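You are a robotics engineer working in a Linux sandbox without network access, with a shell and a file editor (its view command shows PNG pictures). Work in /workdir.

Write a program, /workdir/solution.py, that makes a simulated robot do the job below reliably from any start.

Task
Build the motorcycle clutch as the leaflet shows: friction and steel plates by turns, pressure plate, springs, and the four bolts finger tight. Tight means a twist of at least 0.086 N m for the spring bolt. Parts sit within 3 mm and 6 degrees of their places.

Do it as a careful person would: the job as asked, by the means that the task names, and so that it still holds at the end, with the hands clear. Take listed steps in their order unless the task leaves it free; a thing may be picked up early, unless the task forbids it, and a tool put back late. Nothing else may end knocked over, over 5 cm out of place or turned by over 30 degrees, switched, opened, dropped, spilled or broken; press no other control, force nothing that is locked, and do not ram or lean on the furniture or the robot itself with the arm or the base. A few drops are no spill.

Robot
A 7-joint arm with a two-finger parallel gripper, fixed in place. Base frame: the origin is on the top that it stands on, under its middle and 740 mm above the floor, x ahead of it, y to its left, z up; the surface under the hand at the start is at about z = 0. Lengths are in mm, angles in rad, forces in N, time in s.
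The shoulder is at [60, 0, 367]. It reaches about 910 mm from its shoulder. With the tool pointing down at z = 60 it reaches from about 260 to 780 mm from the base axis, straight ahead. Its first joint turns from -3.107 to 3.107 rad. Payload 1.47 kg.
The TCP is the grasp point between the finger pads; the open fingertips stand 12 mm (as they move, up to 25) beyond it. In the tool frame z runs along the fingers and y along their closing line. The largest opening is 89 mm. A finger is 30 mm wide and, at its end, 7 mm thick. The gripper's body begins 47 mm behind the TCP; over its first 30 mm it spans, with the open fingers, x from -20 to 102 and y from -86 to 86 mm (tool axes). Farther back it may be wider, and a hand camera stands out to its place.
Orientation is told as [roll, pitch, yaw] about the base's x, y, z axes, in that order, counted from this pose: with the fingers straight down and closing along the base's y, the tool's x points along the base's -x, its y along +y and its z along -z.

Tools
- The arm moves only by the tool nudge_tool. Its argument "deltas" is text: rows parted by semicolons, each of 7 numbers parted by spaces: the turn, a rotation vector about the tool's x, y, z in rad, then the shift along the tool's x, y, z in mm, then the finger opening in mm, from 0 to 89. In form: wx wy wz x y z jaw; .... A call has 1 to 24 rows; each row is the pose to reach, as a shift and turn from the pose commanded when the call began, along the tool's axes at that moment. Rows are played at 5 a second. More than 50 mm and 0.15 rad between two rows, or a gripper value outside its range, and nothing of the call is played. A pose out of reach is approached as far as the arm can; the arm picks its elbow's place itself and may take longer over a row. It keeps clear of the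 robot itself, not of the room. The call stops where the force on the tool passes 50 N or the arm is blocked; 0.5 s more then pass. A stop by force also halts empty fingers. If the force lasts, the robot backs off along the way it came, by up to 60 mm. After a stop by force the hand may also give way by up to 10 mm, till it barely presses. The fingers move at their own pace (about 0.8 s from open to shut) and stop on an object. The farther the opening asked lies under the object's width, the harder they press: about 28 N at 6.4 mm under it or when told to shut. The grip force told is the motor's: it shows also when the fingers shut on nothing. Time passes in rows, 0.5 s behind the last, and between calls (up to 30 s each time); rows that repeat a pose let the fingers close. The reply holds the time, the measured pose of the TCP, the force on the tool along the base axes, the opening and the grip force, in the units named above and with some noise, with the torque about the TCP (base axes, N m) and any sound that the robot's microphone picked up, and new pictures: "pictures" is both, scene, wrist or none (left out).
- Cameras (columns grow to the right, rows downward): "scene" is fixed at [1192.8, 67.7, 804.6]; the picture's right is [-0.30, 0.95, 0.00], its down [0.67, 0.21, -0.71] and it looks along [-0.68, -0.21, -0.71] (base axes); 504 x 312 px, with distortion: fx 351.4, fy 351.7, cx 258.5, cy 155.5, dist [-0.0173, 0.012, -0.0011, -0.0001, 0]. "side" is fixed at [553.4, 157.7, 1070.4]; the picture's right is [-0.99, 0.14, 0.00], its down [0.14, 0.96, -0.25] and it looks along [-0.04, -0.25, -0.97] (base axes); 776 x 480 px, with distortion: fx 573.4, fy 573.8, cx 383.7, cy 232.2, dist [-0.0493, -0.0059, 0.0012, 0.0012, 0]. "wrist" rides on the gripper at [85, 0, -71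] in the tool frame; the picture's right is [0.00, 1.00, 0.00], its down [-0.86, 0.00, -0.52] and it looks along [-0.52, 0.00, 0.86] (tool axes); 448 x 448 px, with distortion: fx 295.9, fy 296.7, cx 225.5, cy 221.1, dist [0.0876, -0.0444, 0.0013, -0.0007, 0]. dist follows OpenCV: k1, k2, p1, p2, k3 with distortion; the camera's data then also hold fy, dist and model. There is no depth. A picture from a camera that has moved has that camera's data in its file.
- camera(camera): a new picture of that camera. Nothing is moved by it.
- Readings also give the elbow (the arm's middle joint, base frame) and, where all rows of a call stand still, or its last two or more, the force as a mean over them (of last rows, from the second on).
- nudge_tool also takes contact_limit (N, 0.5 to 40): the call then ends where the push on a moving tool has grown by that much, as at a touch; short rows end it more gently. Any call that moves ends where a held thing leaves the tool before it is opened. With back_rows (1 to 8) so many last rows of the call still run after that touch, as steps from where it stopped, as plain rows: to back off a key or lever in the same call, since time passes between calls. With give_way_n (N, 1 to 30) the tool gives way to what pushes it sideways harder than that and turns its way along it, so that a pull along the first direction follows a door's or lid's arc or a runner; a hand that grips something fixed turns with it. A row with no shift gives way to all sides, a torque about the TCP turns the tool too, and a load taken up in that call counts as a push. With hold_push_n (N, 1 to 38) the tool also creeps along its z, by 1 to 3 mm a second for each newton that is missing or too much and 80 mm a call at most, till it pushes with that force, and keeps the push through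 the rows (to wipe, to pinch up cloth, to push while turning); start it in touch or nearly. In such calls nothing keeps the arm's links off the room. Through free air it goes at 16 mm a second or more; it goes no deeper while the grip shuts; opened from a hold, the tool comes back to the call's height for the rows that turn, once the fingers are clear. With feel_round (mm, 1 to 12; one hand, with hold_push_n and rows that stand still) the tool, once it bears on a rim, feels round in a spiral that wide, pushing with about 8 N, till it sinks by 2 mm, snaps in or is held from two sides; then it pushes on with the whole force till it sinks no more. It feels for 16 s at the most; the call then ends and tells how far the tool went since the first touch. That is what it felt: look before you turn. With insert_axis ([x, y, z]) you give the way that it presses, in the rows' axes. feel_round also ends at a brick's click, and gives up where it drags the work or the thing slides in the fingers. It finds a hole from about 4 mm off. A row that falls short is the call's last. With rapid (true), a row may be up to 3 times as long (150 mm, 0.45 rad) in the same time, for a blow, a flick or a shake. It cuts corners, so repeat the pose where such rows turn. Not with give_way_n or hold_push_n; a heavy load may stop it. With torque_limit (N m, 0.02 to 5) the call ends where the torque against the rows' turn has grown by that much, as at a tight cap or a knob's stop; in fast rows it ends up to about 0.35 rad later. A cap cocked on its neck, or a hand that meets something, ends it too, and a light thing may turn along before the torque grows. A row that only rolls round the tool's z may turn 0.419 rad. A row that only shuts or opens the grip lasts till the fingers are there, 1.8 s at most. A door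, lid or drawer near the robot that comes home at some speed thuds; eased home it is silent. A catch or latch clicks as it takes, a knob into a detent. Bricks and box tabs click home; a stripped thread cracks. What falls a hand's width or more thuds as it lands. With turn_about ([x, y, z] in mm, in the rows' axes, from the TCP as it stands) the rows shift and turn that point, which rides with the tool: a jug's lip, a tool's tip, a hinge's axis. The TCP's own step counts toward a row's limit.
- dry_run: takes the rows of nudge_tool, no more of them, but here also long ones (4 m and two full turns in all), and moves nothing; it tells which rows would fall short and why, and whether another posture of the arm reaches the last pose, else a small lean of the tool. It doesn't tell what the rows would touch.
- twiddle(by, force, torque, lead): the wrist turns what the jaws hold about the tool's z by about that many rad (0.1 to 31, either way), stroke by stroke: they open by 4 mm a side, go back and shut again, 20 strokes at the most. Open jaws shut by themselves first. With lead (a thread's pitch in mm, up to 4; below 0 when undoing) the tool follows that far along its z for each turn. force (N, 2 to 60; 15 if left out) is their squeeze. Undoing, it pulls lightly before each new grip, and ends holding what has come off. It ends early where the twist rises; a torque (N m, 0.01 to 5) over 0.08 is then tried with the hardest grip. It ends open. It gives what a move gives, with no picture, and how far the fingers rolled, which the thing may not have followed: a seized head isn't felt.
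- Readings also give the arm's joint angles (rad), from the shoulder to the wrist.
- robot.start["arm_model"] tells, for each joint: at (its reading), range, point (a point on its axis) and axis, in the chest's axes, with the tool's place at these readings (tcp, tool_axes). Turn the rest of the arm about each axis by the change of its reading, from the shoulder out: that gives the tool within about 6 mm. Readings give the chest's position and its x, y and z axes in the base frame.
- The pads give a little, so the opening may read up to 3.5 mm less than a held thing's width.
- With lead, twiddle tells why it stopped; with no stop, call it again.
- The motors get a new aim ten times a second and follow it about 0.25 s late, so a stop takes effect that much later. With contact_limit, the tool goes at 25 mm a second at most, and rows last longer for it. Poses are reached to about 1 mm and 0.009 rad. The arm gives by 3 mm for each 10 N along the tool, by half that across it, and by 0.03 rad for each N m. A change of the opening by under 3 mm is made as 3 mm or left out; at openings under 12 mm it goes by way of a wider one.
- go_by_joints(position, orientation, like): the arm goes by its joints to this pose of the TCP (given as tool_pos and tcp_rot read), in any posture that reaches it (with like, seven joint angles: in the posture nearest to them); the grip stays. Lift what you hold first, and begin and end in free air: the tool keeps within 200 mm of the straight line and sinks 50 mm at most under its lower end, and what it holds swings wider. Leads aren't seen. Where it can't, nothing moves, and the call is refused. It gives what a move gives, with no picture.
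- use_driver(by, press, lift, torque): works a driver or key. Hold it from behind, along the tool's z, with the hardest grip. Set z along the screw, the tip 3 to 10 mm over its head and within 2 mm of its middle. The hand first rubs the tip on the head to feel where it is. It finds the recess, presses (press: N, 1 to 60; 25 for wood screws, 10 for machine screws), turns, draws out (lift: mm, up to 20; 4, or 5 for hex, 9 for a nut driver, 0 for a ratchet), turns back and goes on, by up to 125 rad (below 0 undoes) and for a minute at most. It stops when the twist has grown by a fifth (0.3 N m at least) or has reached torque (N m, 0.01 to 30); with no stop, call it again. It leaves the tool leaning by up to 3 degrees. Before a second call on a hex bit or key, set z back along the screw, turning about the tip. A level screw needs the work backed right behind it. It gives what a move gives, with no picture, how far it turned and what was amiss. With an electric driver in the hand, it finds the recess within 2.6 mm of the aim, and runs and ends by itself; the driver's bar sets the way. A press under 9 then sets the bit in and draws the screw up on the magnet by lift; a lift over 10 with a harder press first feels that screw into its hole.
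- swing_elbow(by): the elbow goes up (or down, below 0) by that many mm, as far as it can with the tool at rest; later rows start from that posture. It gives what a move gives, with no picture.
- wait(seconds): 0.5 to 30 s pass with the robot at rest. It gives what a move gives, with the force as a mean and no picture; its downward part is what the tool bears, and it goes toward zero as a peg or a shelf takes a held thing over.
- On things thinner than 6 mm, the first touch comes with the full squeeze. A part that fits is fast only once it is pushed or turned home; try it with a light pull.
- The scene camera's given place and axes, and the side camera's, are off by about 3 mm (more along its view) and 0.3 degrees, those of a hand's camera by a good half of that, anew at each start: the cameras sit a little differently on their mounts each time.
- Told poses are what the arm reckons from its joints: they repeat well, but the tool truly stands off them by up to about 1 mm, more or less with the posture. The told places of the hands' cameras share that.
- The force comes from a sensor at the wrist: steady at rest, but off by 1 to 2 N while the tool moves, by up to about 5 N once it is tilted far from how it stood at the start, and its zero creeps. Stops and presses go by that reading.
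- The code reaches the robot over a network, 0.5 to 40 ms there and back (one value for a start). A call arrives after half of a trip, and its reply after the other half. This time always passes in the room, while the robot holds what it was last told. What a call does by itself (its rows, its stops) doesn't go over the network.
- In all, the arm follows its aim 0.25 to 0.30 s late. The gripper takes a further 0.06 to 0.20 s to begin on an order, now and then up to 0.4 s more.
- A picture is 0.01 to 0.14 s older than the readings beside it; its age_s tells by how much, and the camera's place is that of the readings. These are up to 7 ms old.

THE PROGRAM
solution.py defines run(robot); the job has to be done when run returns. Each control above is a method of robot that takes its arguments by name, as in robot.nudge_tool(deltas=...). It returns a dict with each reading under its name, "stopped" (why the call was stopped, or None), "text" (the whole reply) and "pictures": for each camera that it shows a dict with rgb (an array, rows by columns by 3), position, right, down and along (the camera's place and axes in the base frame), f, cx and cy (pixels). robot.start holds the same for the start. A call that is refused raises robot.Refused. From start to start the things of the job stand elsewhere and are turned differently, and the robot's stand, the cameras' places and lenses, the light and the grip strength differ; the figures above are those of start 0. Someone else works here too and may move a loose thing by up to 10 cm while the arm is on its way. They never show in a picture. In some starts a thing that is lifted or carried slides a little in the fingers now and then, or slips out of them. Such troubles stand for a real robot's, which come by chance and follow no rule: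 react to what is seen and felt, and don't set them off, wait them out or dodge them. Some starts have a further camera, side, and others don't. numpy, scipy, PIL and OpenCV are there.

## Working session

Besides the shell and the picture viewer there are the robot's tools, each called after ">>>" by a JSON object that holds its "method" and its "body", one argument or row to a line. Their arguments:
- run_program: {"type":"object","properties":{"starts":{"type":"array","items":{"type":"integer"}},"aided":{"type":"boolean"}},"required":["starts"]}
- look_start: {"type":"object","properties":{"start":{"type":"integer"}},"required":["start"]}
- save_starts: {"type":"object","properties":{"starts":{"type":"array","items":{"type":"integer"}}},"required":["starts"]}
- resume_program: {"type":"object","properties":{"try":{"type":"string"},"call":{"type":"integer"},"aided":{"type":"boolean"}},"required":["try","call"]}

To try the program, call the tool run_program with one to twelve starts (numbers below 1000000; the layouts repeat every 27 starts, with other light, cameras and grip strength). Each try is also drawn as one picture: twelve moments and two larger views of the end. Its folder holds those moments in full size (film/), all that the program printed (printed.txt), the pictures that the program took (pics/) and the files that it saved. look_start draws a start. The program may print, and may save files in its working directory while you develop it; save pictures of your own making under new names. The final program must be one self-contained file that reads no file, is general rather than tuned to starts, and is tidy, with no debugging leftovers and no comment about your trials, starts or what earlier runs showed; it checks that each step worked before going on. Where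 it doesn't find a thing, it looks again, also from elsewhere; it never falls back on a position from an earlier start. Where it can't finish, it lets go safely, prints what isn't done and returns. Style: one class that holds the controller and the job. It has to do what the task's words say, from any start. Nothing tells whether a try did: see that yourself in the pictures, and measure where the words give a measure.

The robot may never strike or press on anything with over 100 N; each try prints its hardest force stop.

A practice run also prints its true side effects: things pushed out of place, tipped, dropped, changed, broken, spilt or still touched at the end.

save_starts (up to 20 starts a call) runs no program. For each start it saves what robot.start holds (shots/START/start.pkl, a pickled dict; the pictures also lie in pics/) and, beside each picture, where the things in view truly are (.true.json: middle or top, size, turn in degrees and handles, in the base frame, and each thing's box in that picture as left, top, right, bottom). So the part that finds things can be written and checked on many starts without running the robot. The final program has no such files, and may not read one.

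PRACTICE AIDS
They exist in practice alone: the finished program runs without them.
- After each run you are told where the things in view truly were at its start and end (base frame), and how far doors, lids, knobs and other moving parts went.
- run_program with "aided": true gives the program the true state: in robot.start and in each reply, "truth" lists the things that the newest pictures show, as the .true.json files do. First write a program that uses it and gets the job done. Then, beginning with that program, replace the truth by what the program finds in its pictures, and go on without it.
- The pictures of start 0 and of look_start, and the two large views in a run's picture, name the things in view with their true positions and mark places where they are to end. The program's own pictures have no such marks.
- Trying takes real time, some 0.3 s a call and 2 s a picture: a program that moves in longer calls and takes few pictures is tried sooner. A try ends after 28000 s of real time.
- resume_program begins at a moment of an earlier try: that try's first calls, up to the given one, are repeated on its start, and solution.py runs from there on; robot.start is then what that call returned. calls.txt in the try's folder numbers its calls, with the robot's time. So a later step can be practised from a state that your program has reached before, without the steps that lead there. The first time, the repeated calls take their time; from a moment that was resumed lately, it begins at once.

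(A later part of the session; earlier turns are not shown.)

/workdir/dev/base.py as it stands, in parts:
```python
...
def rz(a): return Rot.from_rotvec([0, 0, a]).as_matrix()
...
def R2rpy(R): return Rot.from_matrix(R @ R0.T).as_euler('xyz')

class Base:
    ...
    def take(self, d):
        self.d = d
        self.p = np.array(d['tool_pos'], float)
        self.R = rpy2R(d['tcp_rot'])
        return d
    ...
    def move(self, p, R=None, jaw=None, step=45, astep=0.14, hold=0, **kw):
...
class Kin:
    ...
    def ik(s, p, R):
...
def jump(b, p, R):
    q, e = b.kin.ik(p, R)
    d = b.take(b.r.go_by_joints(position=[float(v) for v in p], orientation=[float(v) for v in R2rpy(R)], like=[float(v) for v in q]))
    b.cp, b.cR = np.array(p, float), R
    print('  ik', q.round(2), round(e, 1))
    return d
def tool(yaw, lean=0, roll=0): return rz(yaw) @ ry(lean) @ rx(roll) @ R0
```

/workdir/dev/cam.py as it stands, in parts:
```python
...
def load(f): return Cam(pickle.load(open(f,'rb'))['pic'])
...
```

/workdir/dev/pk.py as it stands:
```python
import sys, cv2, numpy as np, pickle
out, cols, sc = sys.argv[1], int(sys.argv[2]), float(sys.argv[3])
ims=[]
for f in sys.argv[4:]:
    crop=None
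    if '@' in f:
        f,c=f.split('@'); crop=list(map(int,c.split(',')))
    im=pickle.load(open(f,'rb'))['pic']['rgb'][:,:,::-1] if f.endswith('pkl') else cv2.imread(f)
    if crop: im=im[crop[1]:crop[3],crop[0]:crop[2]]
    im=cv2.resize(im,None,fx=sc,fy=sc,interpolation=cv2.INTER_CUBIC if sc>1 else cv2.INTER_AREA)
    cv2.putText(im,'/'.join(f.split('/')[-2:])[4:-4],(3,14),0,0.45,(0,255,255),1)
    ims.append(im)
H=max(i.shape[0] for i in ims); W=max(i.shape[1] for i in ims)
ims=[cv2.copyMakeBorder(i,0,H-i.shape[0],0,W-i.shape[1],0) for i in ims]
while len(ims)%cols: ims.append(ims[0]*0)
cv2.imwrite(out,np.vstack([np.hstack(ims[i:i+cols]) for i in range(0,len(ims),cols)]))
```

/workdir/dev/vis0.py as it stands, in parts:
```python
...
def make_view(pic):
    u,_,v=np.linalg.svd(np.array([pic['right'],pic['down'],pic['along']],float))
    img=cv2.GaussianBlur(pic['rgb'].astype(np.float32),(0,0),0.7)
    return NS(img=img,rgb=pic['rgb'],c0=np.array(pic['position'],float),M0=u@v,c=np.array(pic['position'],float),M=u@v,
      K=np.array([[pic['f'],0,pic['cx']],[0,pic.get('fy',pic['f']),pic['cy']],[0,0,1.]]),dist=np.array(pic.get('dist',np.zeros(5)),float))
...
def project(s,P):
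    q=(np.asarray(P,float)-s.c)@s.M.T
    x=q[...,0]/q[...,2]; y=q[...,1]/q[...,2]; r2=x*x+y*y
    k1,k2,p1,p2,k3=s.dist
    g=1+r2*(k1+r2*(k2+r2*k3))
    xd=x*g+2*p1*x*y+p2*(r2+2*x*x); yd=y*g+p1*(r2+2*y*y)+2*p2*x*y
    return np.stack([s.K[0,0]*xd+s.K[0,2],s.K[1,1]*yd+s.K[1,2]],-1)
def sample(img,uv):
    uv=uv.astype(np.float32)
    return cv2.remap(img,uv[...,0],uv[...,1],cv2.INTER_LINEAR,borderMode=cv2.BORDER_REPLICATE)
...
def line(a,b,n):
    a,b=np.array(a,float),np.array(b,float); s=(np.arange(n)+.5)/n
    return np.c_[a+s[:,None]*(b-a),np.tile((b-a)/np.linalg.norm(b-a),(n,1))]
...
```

View /workdir/v/m.png

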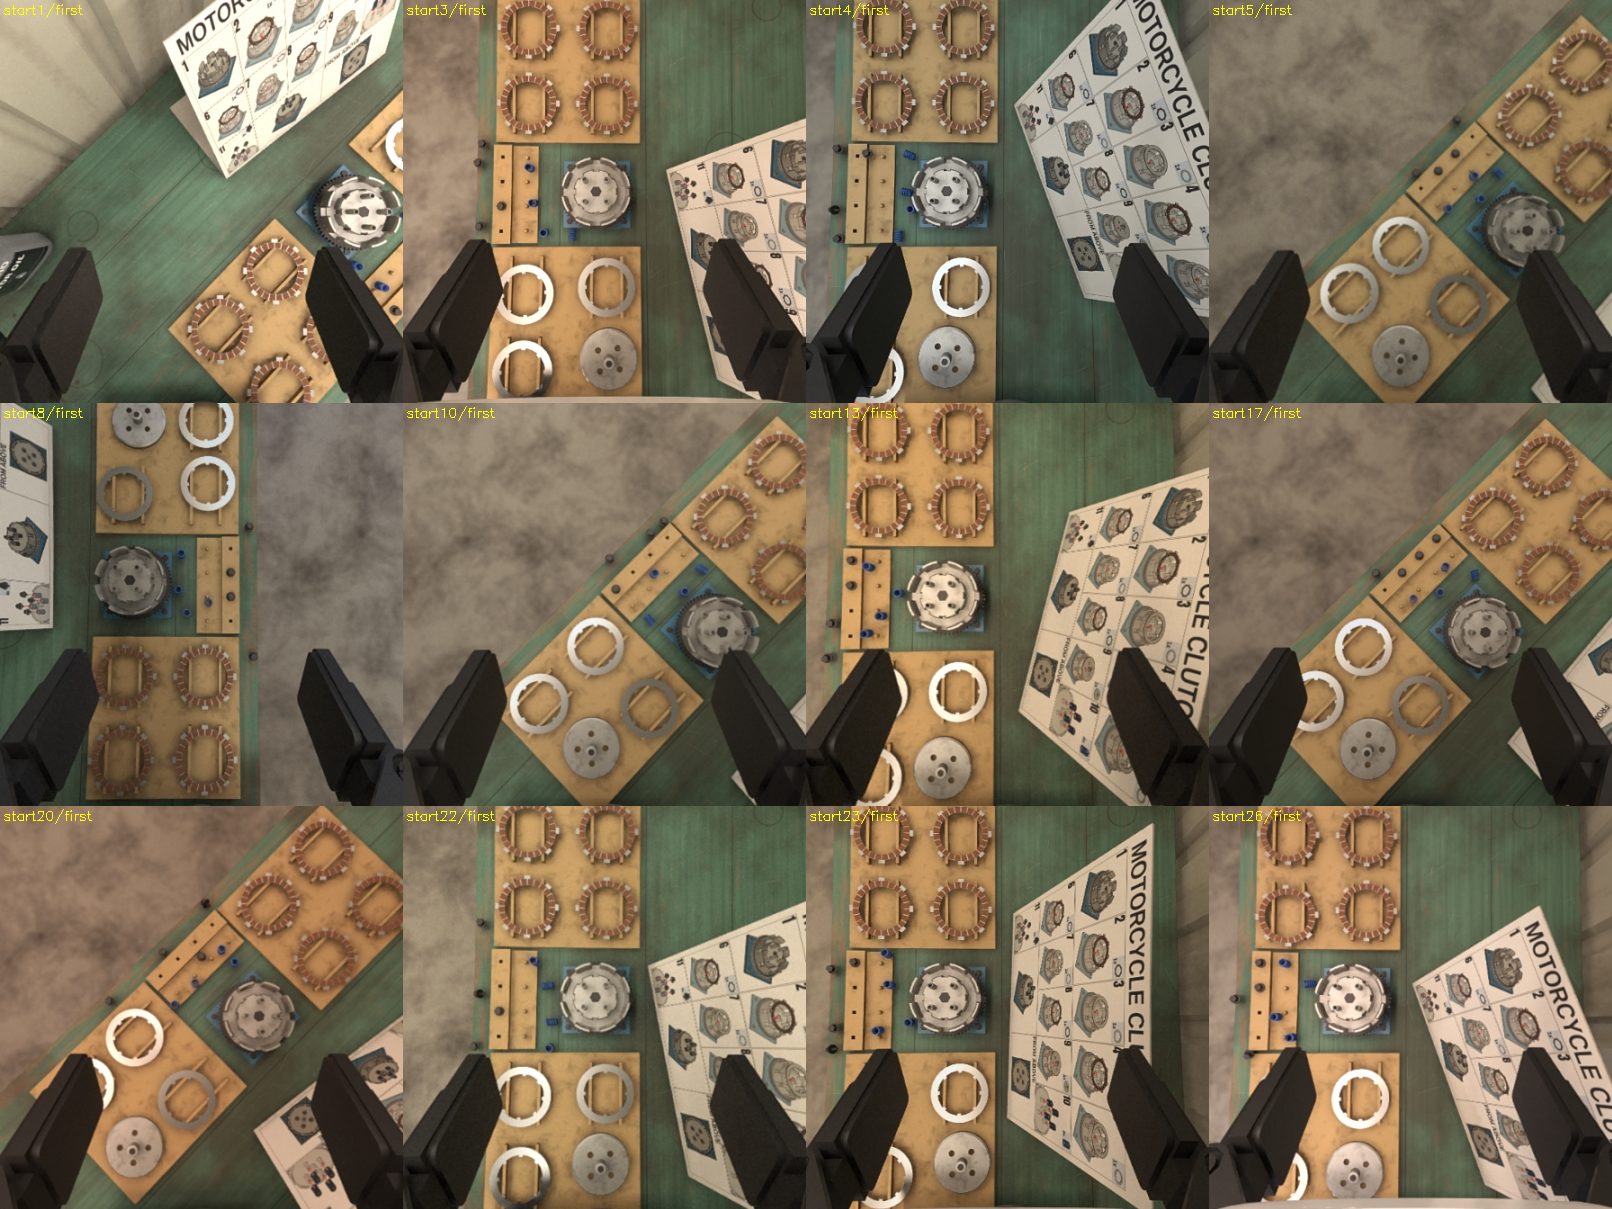

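View /workdir/v/m2.png

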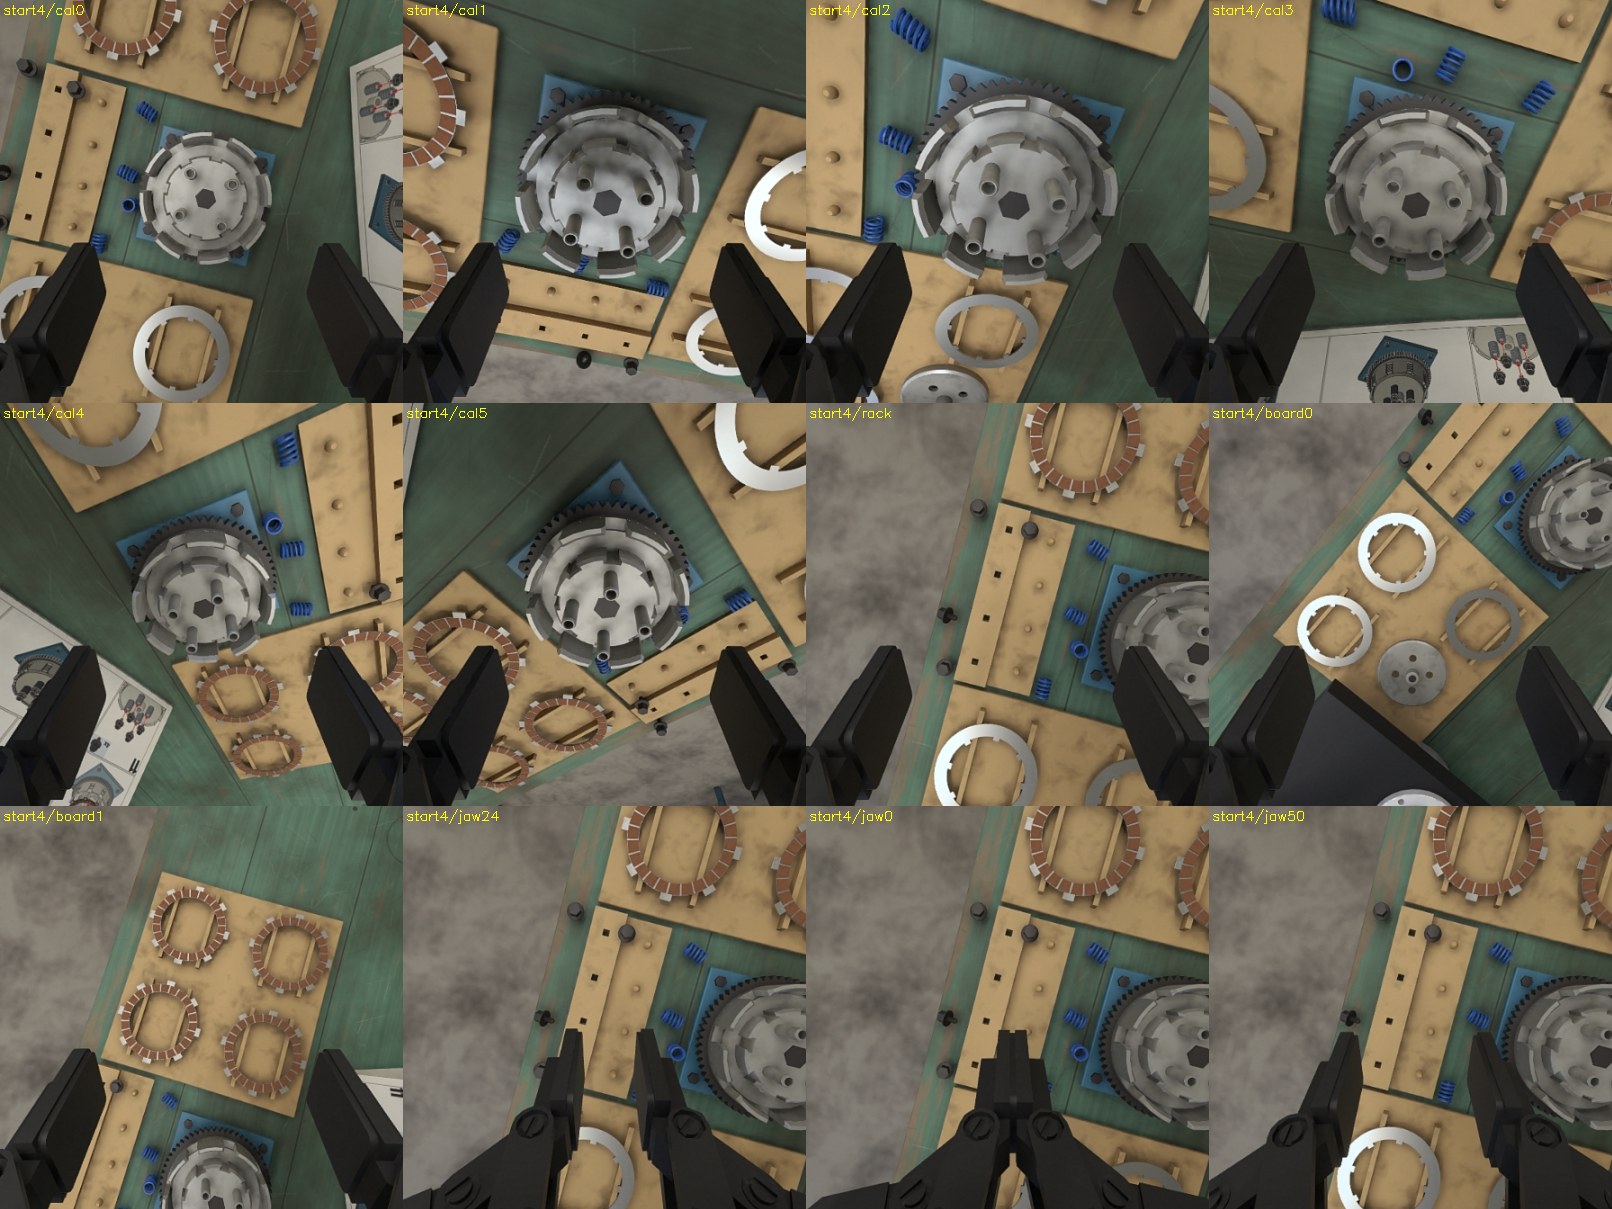

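```bash
cd /workdir; python3 dev/pk.py v/m.png 2 2.8 runs/009_start4/cal0.pkl@100,90,360,330 runs/009_start4/cal1.pkl@100,80,360,320 runs/009_start8/cal2.pkl@95,80,355,320 runs/009_start13/cal5.pkl@95,80,355,320; ls runs/009_start4 runs/009_start26 | tr '\n' ' '; python3 dev/pk.py v/m2.png 8 2.0 $(for f in runs/009_start{4,26,20,22}/small*.pkl; do echo $f@175,171,275,271; done)
```

```text
runs/009_start26: board0.pkl board1.pkl cal0.pkl cal1.pkl cal2.pkl cal3.pkl cal4.pkl cal5.pkl calls.txt film film.png first.pkl jaw0.pkl jaw24.pkl jaw50.pkl jaw89.pkl pics printed.txt rack.pkl small0_0.pkl small0_1.pkl small1_0.pkl small1_1.pkl small3_0.pkl small3_1.pkl small6_0.pkl small6_1.pkl small7_0.pkl small7_1.pkl solution.py  runs/009_start4: board0.pkl board1.pkl cal0.pkl cal1.pkl cal2.pkl cal3.pkl cal4.pkl cal5.pkl calls.txt film film.png first.pkl jaw0.pkl jaw24.pkl jaw50.pkl jaw89.pkl pics printed.txt rack.pkl small0_0.pkl small0_1.pkl small1_0.pkl small1_1.pkl small3_0.pkl small3_1.pkl small6_0.pkl small6_1.pkl solution.py 
```

View /workdir/v/m.png

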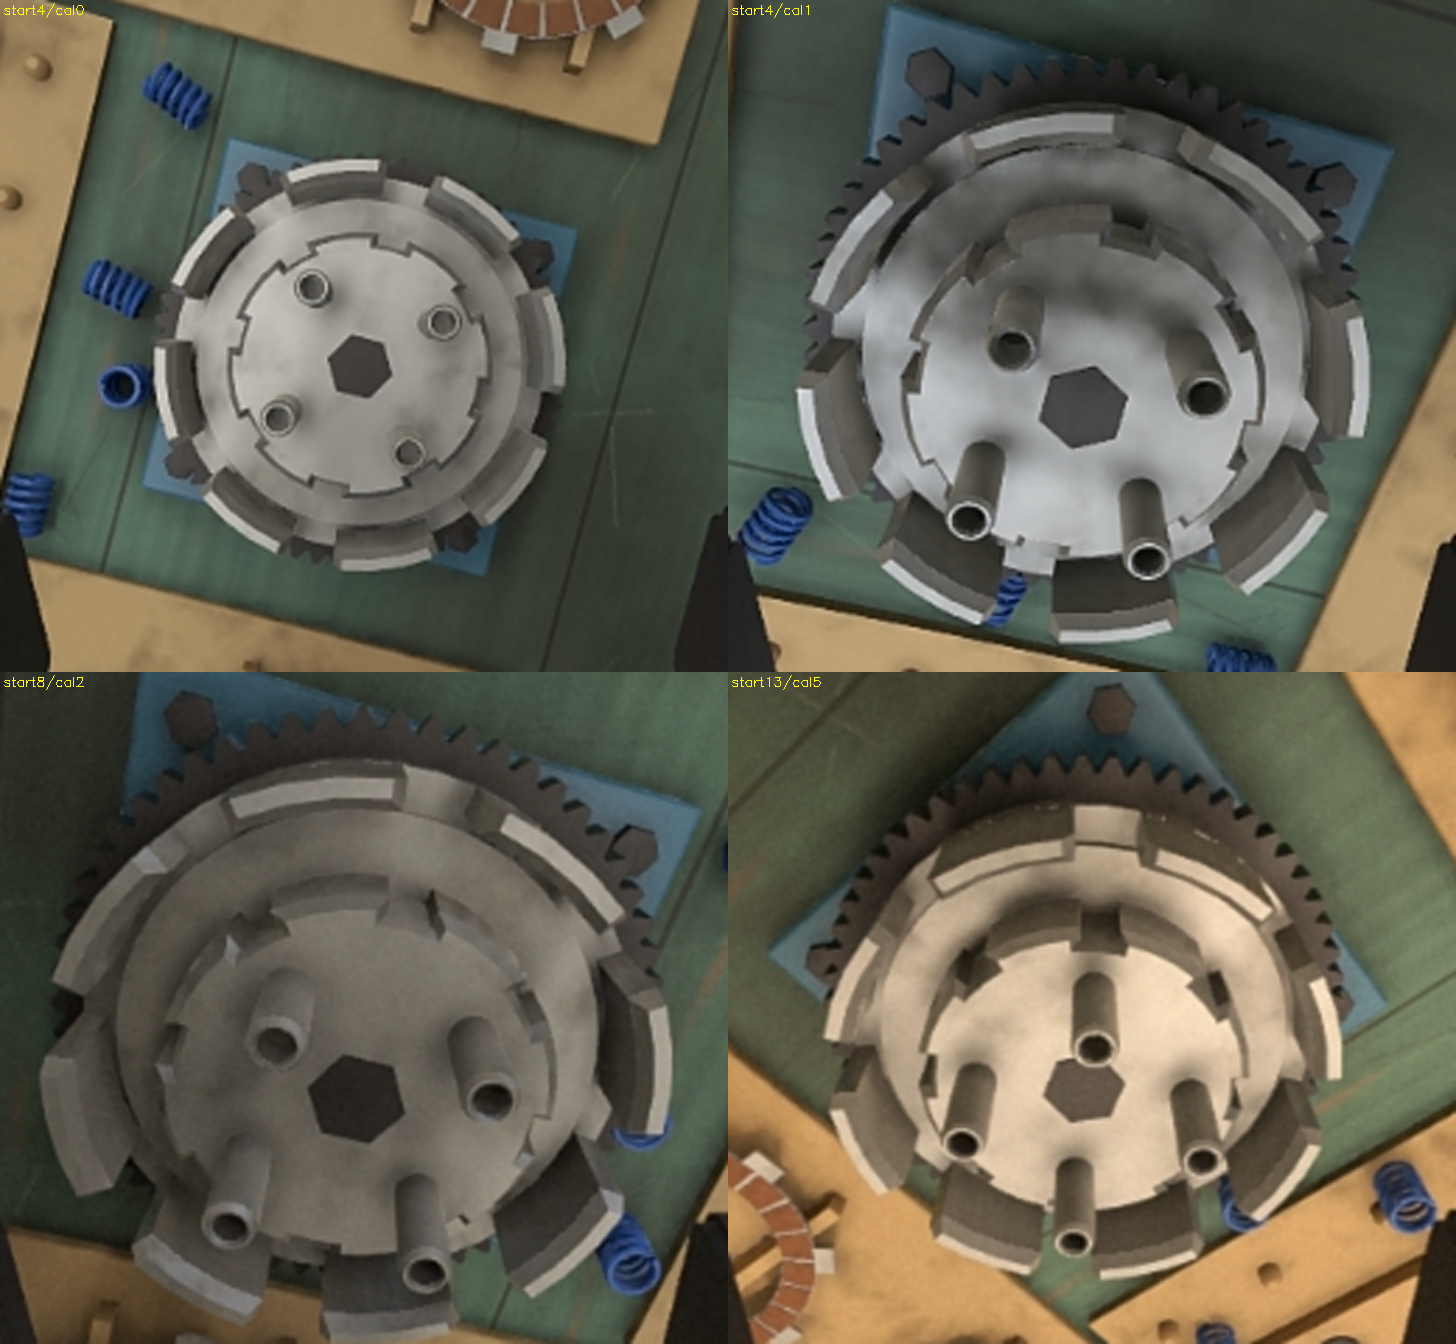

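View /workdir/v/m2.png

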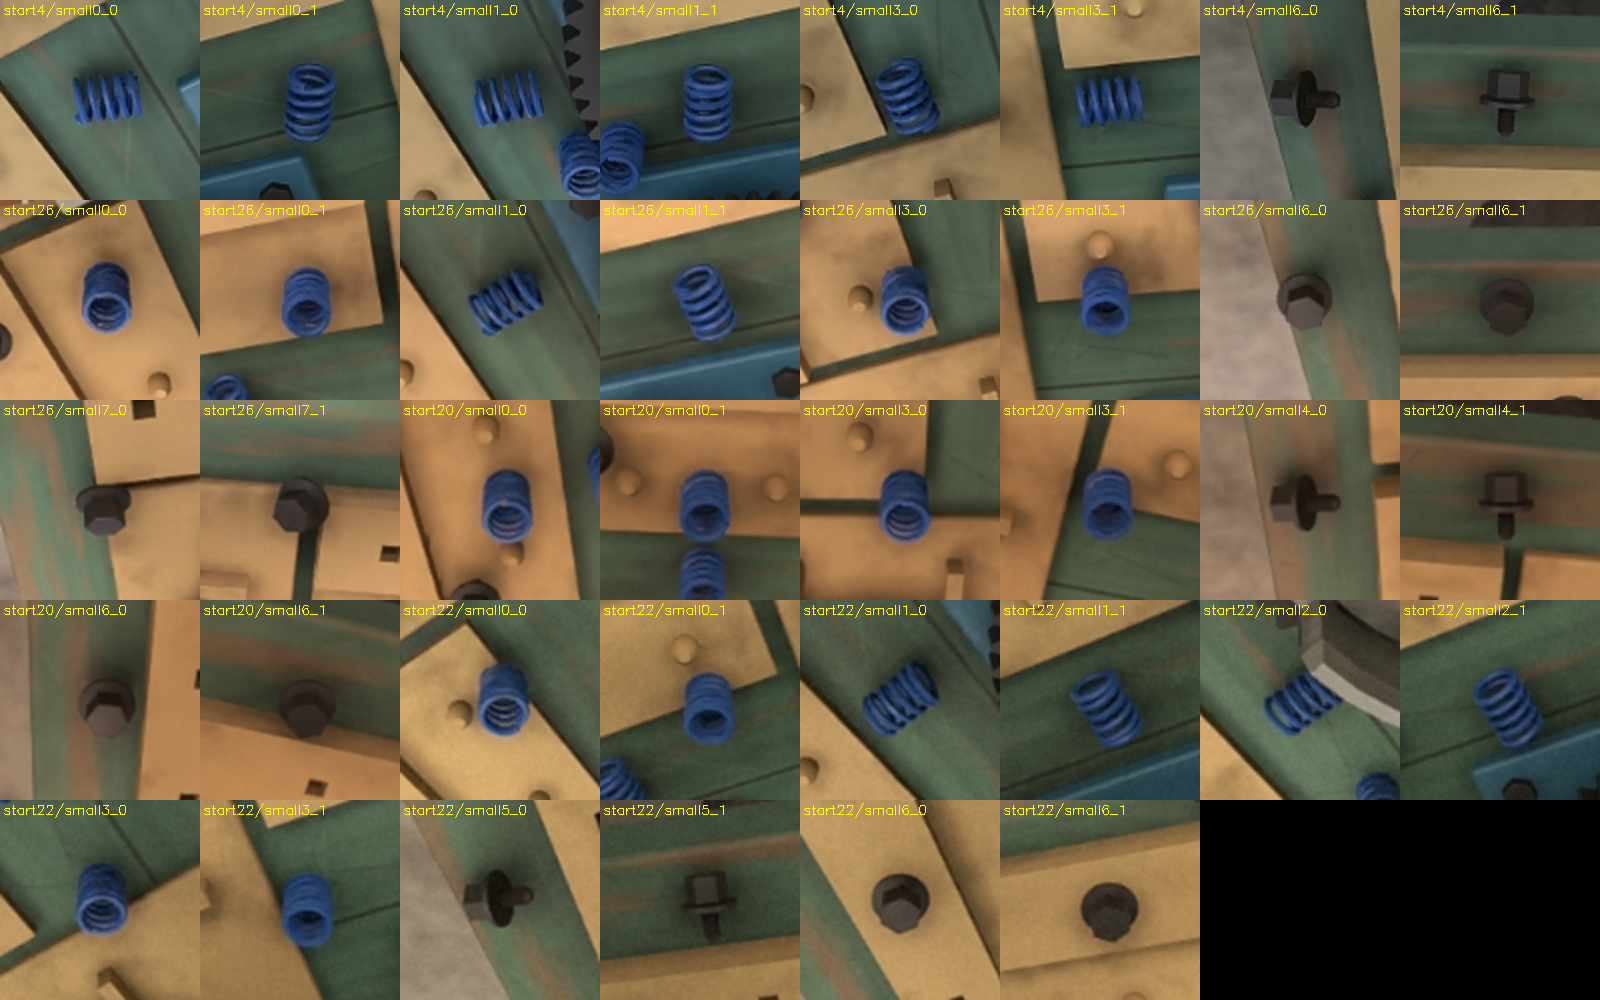

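```bash
cd /workdir; cat > dev/e8.py <<'EOF'
def run(robot):
    b = Base(robot); b.kin = Kin(robot.start)
    pi=np.pi
    def snap(tag):
        for c in ('scene','side'):
            try: pic=robot.camera(camera=c)['pictures'][c]
            except Exception as e: print(e); continue
            pickle.dump(dict(pic=pic,p=b.p,R=b.R,jaw=b.d['gripper_width'],q=b.d['joint angles']),open(f'{tag}_{c}.pkl','wb'))
    jump(b,[470,100,400],tool(pi))
    # horizontal tool, close under the side camera
    for k,(roll,jaw) in enumerate([(0,89),(0,24),(pi/2,24),(-pi/2,24),(pi*.9,24)]):
        R=tool(pi,pi/2)@rz(roll); p=[650,130,720]
        try: jump(b,p,R)
        except Exception as e: print(e); continue
        b.move(p,R,jaw=jaw,hold=5); snap(f'g{k}'); print(b.d['text'][:600] if k==0 else '')
    print(robot.start['arm_model'])
EOF
cat dev/base.py dev/e8.py > solution.py
```

```text
(no output)
```

>>> {"method": "run_program", "body": {
  "starts": [3]
}}

```text
start 3: the program ran to its end; ended at 28 s after 21 calls; force stops 0; side effects: none; picture: runs/010_start3/film.png
truly, at the start (base frame, mm): friction plate middle [695.0, 157.0, 18.0], turned 180.0 degrees; steel plate middle [313.0, 158.0, 17.0], turned -176.0 degrees; friction plate middle [695.0, -3.0, 18.0], turned 180.0 degrees; steel plate middle [325.0, -3.0, 17.0], turned 180.0 degrees; friction plate middle [850.0, 157.0, 18.0], turned 180.0 degrees; steel plate middle [170.0, 157.0, 17.0], turned 180.0 degrees; friction plate middle [850.0, -3.0, 18.0], turned 180.0 degrees; pressure plate middle [189.0, -8.0, 18.0], turned -174.0 degrees; clutch spring middle [563.0, 154.0, 17.0], turned -59.0 degrees; clutch spring middle [491.0, 145.0, 17.0], turned -93.0 degrees; clutch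 spring middle [432.0, 123.0, 11.0], turned 49.0 degrees; clutch spring middle [426.0, 67.0, 8.0], turned -92.0 degrees; spring bolt middle [573.0, 257.0, 11.0], turned 99.0 degrees; spring bolt middle [612.0, 249.0, 11.0], turned 59.0 degrees; spring bolt middle [485.0, 209.0, 14.0], turned 180.0 degrees; spring bolt middle [445.0, 251.0, 11.0], turned 50.0 degrees
truly, at the end (base frame, mm): friction plate middle [695.0, 157.0, 18.0], turned 180.0 degrees; steel plate middle [313.0, 158.0, 17.0], turned -176.0 degrees; friction plate middle [695.0, -3.0, 18.0], turned 180.0 degrees; steel plate middle [325.0, -3.0, 17.0], turned 180.0 degrees; friction plate middle [850.0, 157.0, 18.0], turned 180.0 degrees; steel plate middle [170.0, 157.0, 17.0], turned 180.0 degrees; friction plate middle [850.0, -3.0, 18.0], turned 180.0 degrees; pressure plate middle [189.0, -8.0, 18.0], turned -174.0 degrees; clutch spring middle [563.0, 154.0, 17.0], turned -59.0 degrees; clutch spring middle [491.0, 145.0, 17.0], turned -93.0 degrees; clutch spring middle [432.0, 123.0, 11.0], turned 49.0 degrees; clutch spring middle [426.0, 67.0, 8.0], turned -92.0 degrees; spring bolt middle [573.0, 257.0, 11.0], turned 99.0 degrees; spring bolt middle [612.0, 249.0, 11.0], turned 59.0 degrees; spring bolt middle [485.0, 209.0, 14.0], turned 180.0 degrees; spring bolt middle [445.0, 251.0, 11.0], turned 50.0 degrees
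  ik [ 0.24 -0.19 -0.    2.04  0.    1.3   0.24] 0.0
solution.py:115: UserWarning: Gimbal lock detected. Setting third angle to zero since it is not possible to uniquely determine all angles.
  try: jump(b,p,R)
  ik [-1.04 -0.41  1.05  1.99 -0.14 -0.22  0.49] 0.0
t: 7.9
tool_pos: [649.9, 129.7, 720.1]
tcp_rot: [0.058, 1.567, -3.086]
contact_force: [-0.1, 1.6, 1.4]
mean force: [-0.23, 1.54, 1.4]
torque: [0.0, 0.21, -0.22]
gripper_width: 88.8
grip_force: 0.2
joint angles: [-1.037, -0.412, 1.045, 1.986, -0.131, -0.206, 0.482]
elbow: [51.8, 102.9, 646.0]
joints allow a turn about the tool's z of: [5.76, -6.283]
chest position: [0.0, 0.0, 367.0]
chest axes: [[1.0, 0.0, 0.0], [0.0, 1.0, 0.0], [0.0, 0.0, 1.0]]
  ik [-1.04 -0.41  1.05  1.99 -0.14 -0.22  0.49] 0.0

  ik [-1.04 -0.41  1.05  1.99 -0.14 -0.22  2.06] 0.0

  ik [-1.04 -0.41  1.05  1.99 -0.14 -0.22 -1.08] 0.0

  ik [-1.02 -0.4   1.1   1.99  0.19 -0.22  2.99] 0.0

{'at': [0.74176, 0.05568, 0.12549, 1.86663, -0.0075, 1.22016, -2.27102], 'range': [[-3.05433, 3.05433], [-2.02458, 2.05949], [-3.05433, 3.05433], [-0.05236, 3.15905], [-3.05433, 3.05433], [-1.65806, 3.10669], [-3.05433, 3.05433]], 'point': [[60.0, 0.0, 0.0], [60.0, 0.0, 0.0], [72.0, 11.0, 292.6], [105.9, 51.0, 289.7], [331.0, 316.8, 244.6], [331.0, 316.8, 244.6], [380.0, 374.8, 147.6]], 'axis': [[0.0, 0.0, 1.0], [-0.6756, 0.7373, 0.0], [0.0411, 0.0376, 0.9984], [-0.7625, 0.647, 0.007], [0.6057, 0.7175, -0.344], [-0.7642, 0.645, -0.0001], [-0.0003, -0.0005, -1.0]], 'slides': [False, False, False, False, False, False, False], 'tcp': [380.0, 374.7, -2.2], 'tool_axes': [[-1.0, 0.0009, 0.0003], [0.0009, 1.0, -0.0005], [-0.0003, -0.0005, -1.0]]}
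```

```bash
cd /workdir; python3 dev/pk.py v/m.png 3 1.0 runs/010_start3/g{0,1,2}_side.pkl@0,0,560,440 runs/010_start3/g{3,4}_side.pkl@0,0,560,440  runs/010_start3/g2_scene.pkl
```

```text
(no output)
```

View /workdir/v/m.png

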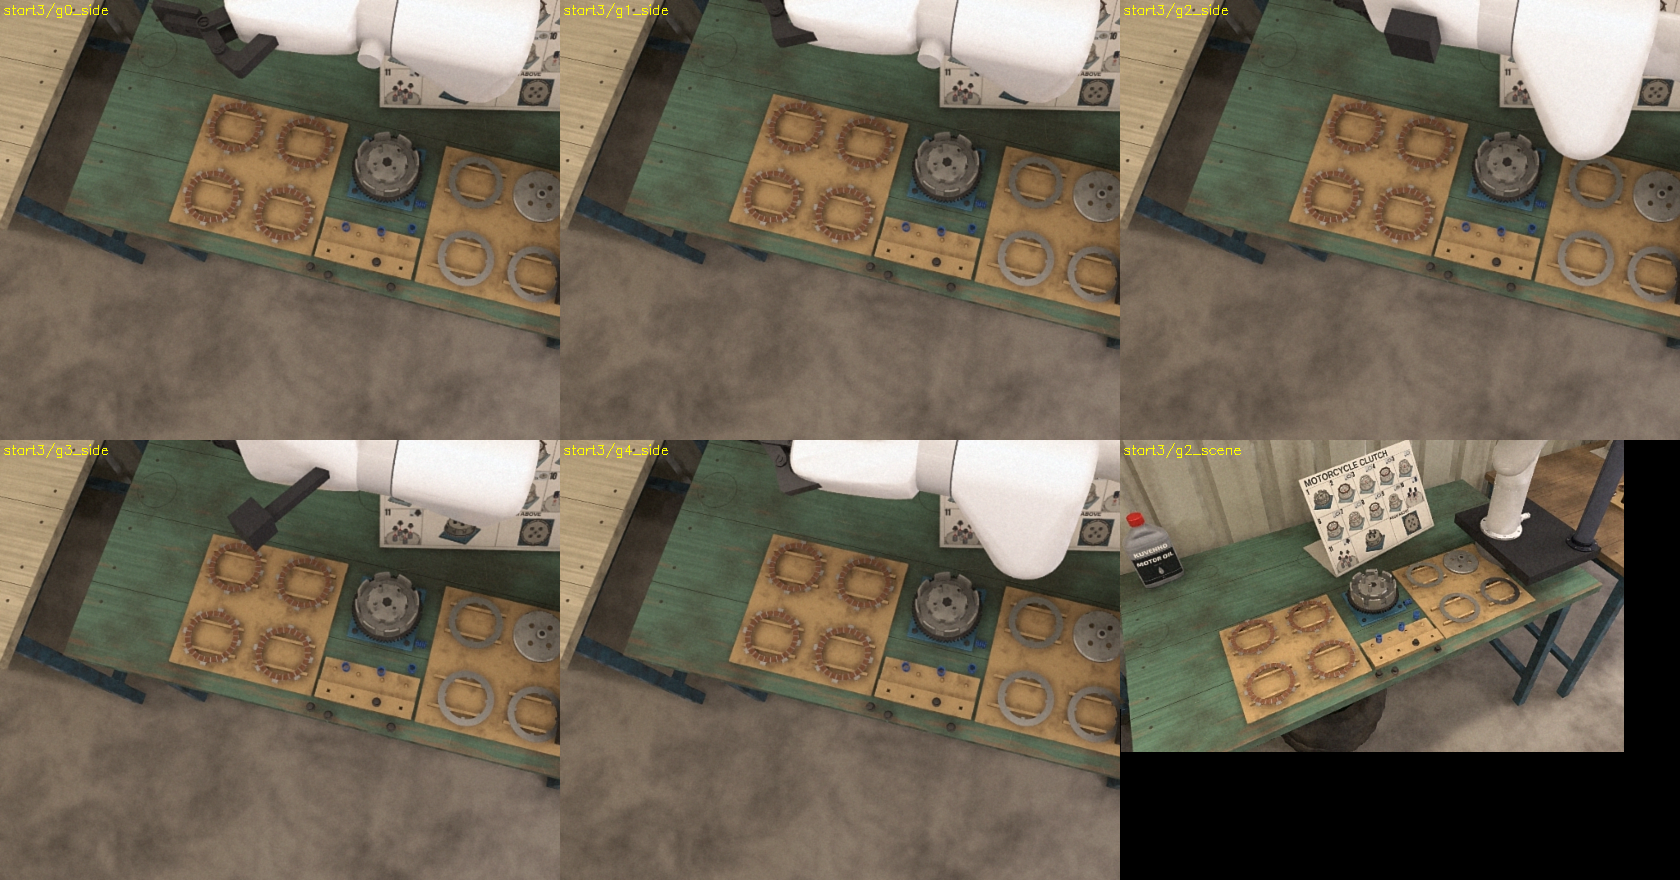

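```bash
cd /workdir; cat > dev/e8.py <<'EOF'
def run(robot):
    b = Base(robot); b.kin = Kin(robot.start)
    pi=np.pi
    def snap(tag):
        for c in ('side',):
            try: pic=robot.camera(camera=c)['pictures'][c]
            except Exception as e: print(e); continue
            pickle.dump(dict(pic=pic,p=b.p,R=b.R,jaw=b.d['gripper_width'],q=b.d['joint angles']),open(f'{tag}_{c}.pkl','wb'))
    jump(b,[470,100,400],tool(pi))
    s=robot.start['pictures']['side']; c=np.array(s['position']); a=np.array(s['along'])
    z=np.array([1.,0,0]); z-=a*(z@a); z/=np.linalg.norm(z)
    R1=np.c_[-a,np.cross(z,-a),z]
    for k,(roll,jaw) in enumerate([(0,89),(0,24),(pi/2,24),(-pi/2,24)]):
        R=R1@rz(roll); p=c+a*400+z*110
        try: jump(b,p,R)
        except Exception as e: print(e); continue
        b.move(p,R,jaw=jaw,hold=5); snap(f'g{k}')
    jump(b,[470,0,400],tool(pi))
    for q7 in (2.0,3.0,3.14,3.4,4.5):
        q,_=b.kin.ik([470,0,400],tool(pi)); q[6]=q7
        try:
            d=b.take(robot.go_by_joints(position=[470,0,400],orientation=[float(v) for v in R2rpy(tool(pi-q7))],like=[float(v) for v in q])); print(q7,d['t'],d['joint angles'],d['tcp_rot'])
        except Exception as e: print(q7,e)
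    print(d['text'])
EOF
cat dev/base.py dev/e8.py > solution.py
```

```text
(no output)
```

>>> {"method": "run_program", "body": {
  "starts": [3],
  "aided": true
}}

```text
start 3: the program ran to its end; ended at 34 s after 17 calls; force stops 0; side effects: none; picture: runs/011_start3/film.png
truly, at the start (base frame, mm): friction plate middle [695.0, 157.0, 18.0], turned 180.0 degrees; steel plate middle [313.0, 158.0, 17.0], turned -176.0 degrees; friction plate middle [695.0, -3.0, 18.0], turned 180.0 degrees; steel plate middle [325.0, -3.0, 17.0], turned 180.0 degrees; friction plate middle [850.0, 157.0, 18.0], turned 180.0 degrees; steel plate middle [170.0, 157.0, 17.0], turned 180.0 degrees; friction plate middle [850.0, -3.0, 18.0], turned 180.0 degrees; pressure plate middle [189.0, -8.0, 18.0], turned -174.0 degrees; clutch spring middle [563.0, 154.0, 17.0], turned -59.0 degrees; clutch spring middle [491.0, 145.0, 17.0], turned -93.0 degrees; clutch spring middle [432.0, 123.0, 11.0], turned 49.0 degrees; clutch spring middle [426.0, 67.0, 8.0], turned -92.0 degrees; spring bolt middle [573.0, 257.0, 11.0], turned 99.0 degrees; spring bolt middle [612.0, 249.0, 11.0], turned 59.0 degrees; spring bolt middle [485.0, 209.0, 14.0], turned 180.0 degrees; spring bolt middle [445.0, 251.0, 11.0], turned 50.0 degrees
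truly, at the end (base frame, mm): friction plate middle [695.0, 157.0, 18.0], turned 180.0 degrees; steel plate middle [313.0, 158.0, 17.0], turned -176.0 degrees; friction plate middle [695.0, -3.0, 18.0], turned 180.0 degrees; steel plate middle [325.0, -3.0, 17.0], turned 180.0 degrees; friction plate middle [850.0, 157.0, 18.0], turned 180.0 degrees; steel plate middle [170.0, 157.0, 17.0], turned 180.0 degrees; friction plate middle [850.0, -3.0, 18.0], turned 180.0 degrees; pressure plate middle [189.0, -8.0, 18.0], turned -174.0 degrees; clutch spring middle [563.0, 154.0, 17.0], turned -59.0 degrees; clutch spring middle [491.0, 145.0, 17.0], turned -93.0 degrees; clutch spring middle [432.0, 123.0, 11.0], turned 49.0 degrees; clutch spring middle [426.0, 67.0, 8.0], turned -92.0 degrees; spring bolt middle [573.0, 257.0, 11.0], turned 99.0 degrees; spring bolt middle [612.0, 249.0, 11.0], turned 59.0 degrees; spring bolt middle [485.0, 209.0, 14.0], turned 180.0 degrees; spring bolt middle [445.0, 251.0, 11.0], turned 50.0 degrees
  ik [ 0.24 -0.19 -0.    2.04  0.    1.3   0.24] 0.0
  ik [-0.91 -0.85  1.07  1.98 -0.13  0.02  0.62] 0.0
it found no way there; nothing moved
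  ik [ 1.79 -0.34 -0.8   1.86 -1.91  1.02  2.99] 0.0
  ik [ 0.34 -0.22  0.35  1.84 -1.66  0.67 -0.07] 0.0
  ik [-0.   -0.23 -0.    2.08  0.    1.3  -0.  ] 0.0
2.0 25.2 [-0.038, -0.236, 0.033, 2.077, 0.007, 1.297, 1.991] [-0.002, 0.0, 1.141]
3.0 27.1 [-0.077, -0.236, 0.068, 2.077, 0.014, 1.299, 2.986] [-0.001, 0.0, 0.141]
3.14 28.4 [-0.401, -0.253, 0.356, 2.077, 0.091, 1.3, 3.058] [0.0, -0.002, 0.003]
3.4 30.0 [-1.168, -0.471, 0.962, 2.063, 0.389, 1.377, 3.06] [0.0, 0.0, -0.258]
4.5 34.0 [-0.759, 0.478, 1.136, 1.487, 2.704, -1.452, 1.745] [0.002, -0.004, -1.36]
t: 34.0
tool_pos: [470.0, -0.3, 399.7]
tcp_rot: [0.002, -0.004, -1.36]
contact_force: [0.0, 0.3, 0.0]
torque: [-0.05, 0.01, 0.0]
gripper_width: 23.5
grip_force: 0.1
joint angles: [-0.759, 0.478, 1.136, 1.487, 2.704, -1.452, 1.745]
elbow: [205.0, -71.8, 617.0]
chest position: [0.0, 0.0, 367.0]
chest axes: [[1.0, 0.0, 0.0], [0.0, 1.0, 0.0], [0.0, 0.0, 1.0]]
```

```bash
cd /workdir; cat > dev/ovg.py <<'EOF'
import sys; sys.path.insert(0,'dev')
from vis0 import *
ims=[]
for k,ax in ((0,1),(2,0),(3,0)):
    d=pickle.load(open(f'runs/011_start3/g{k}_side.pkl','rb')); v=make_view(d['pic'])
    a,z=np.meshgrid(np.arange(-125,125,.33),np.arange(-290,40,.33)); P=np.zeros(a.shape+(3,)); P[...,ax]=a; P[...,2]=z
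    im=sample(v.rgb,project(v,P@d['R'].T+d['p'])).copy()
    for t in range(-100,101,20):
        c=int((t+125)/.33); cv2.line(im,(c,0),(c,999),(255,0,0) if t==0 else (0,160,255),1); cv2.putText(im,str(t),(c,12),0,.4,(255,255,0))
    for t in range(-280,40,20):
        c=int((t+290)/.33); cv2.line(im,(0,c),(999,c),(255,0,0) if t==0 else (0,160,255),1); cv2.putText(im,str(t),(0,c),0,.4,(255,255,0))
    ims.append(im)
cv2.imwrite('v/m.png',cv2.resize(np.hstack(ims)[:,:,::-1],None,fx=.8,fy=.8,interpolation=cv2.INTER_AREA))
EOF
python3 dev/ovg.py
```

```text
(no output)
```

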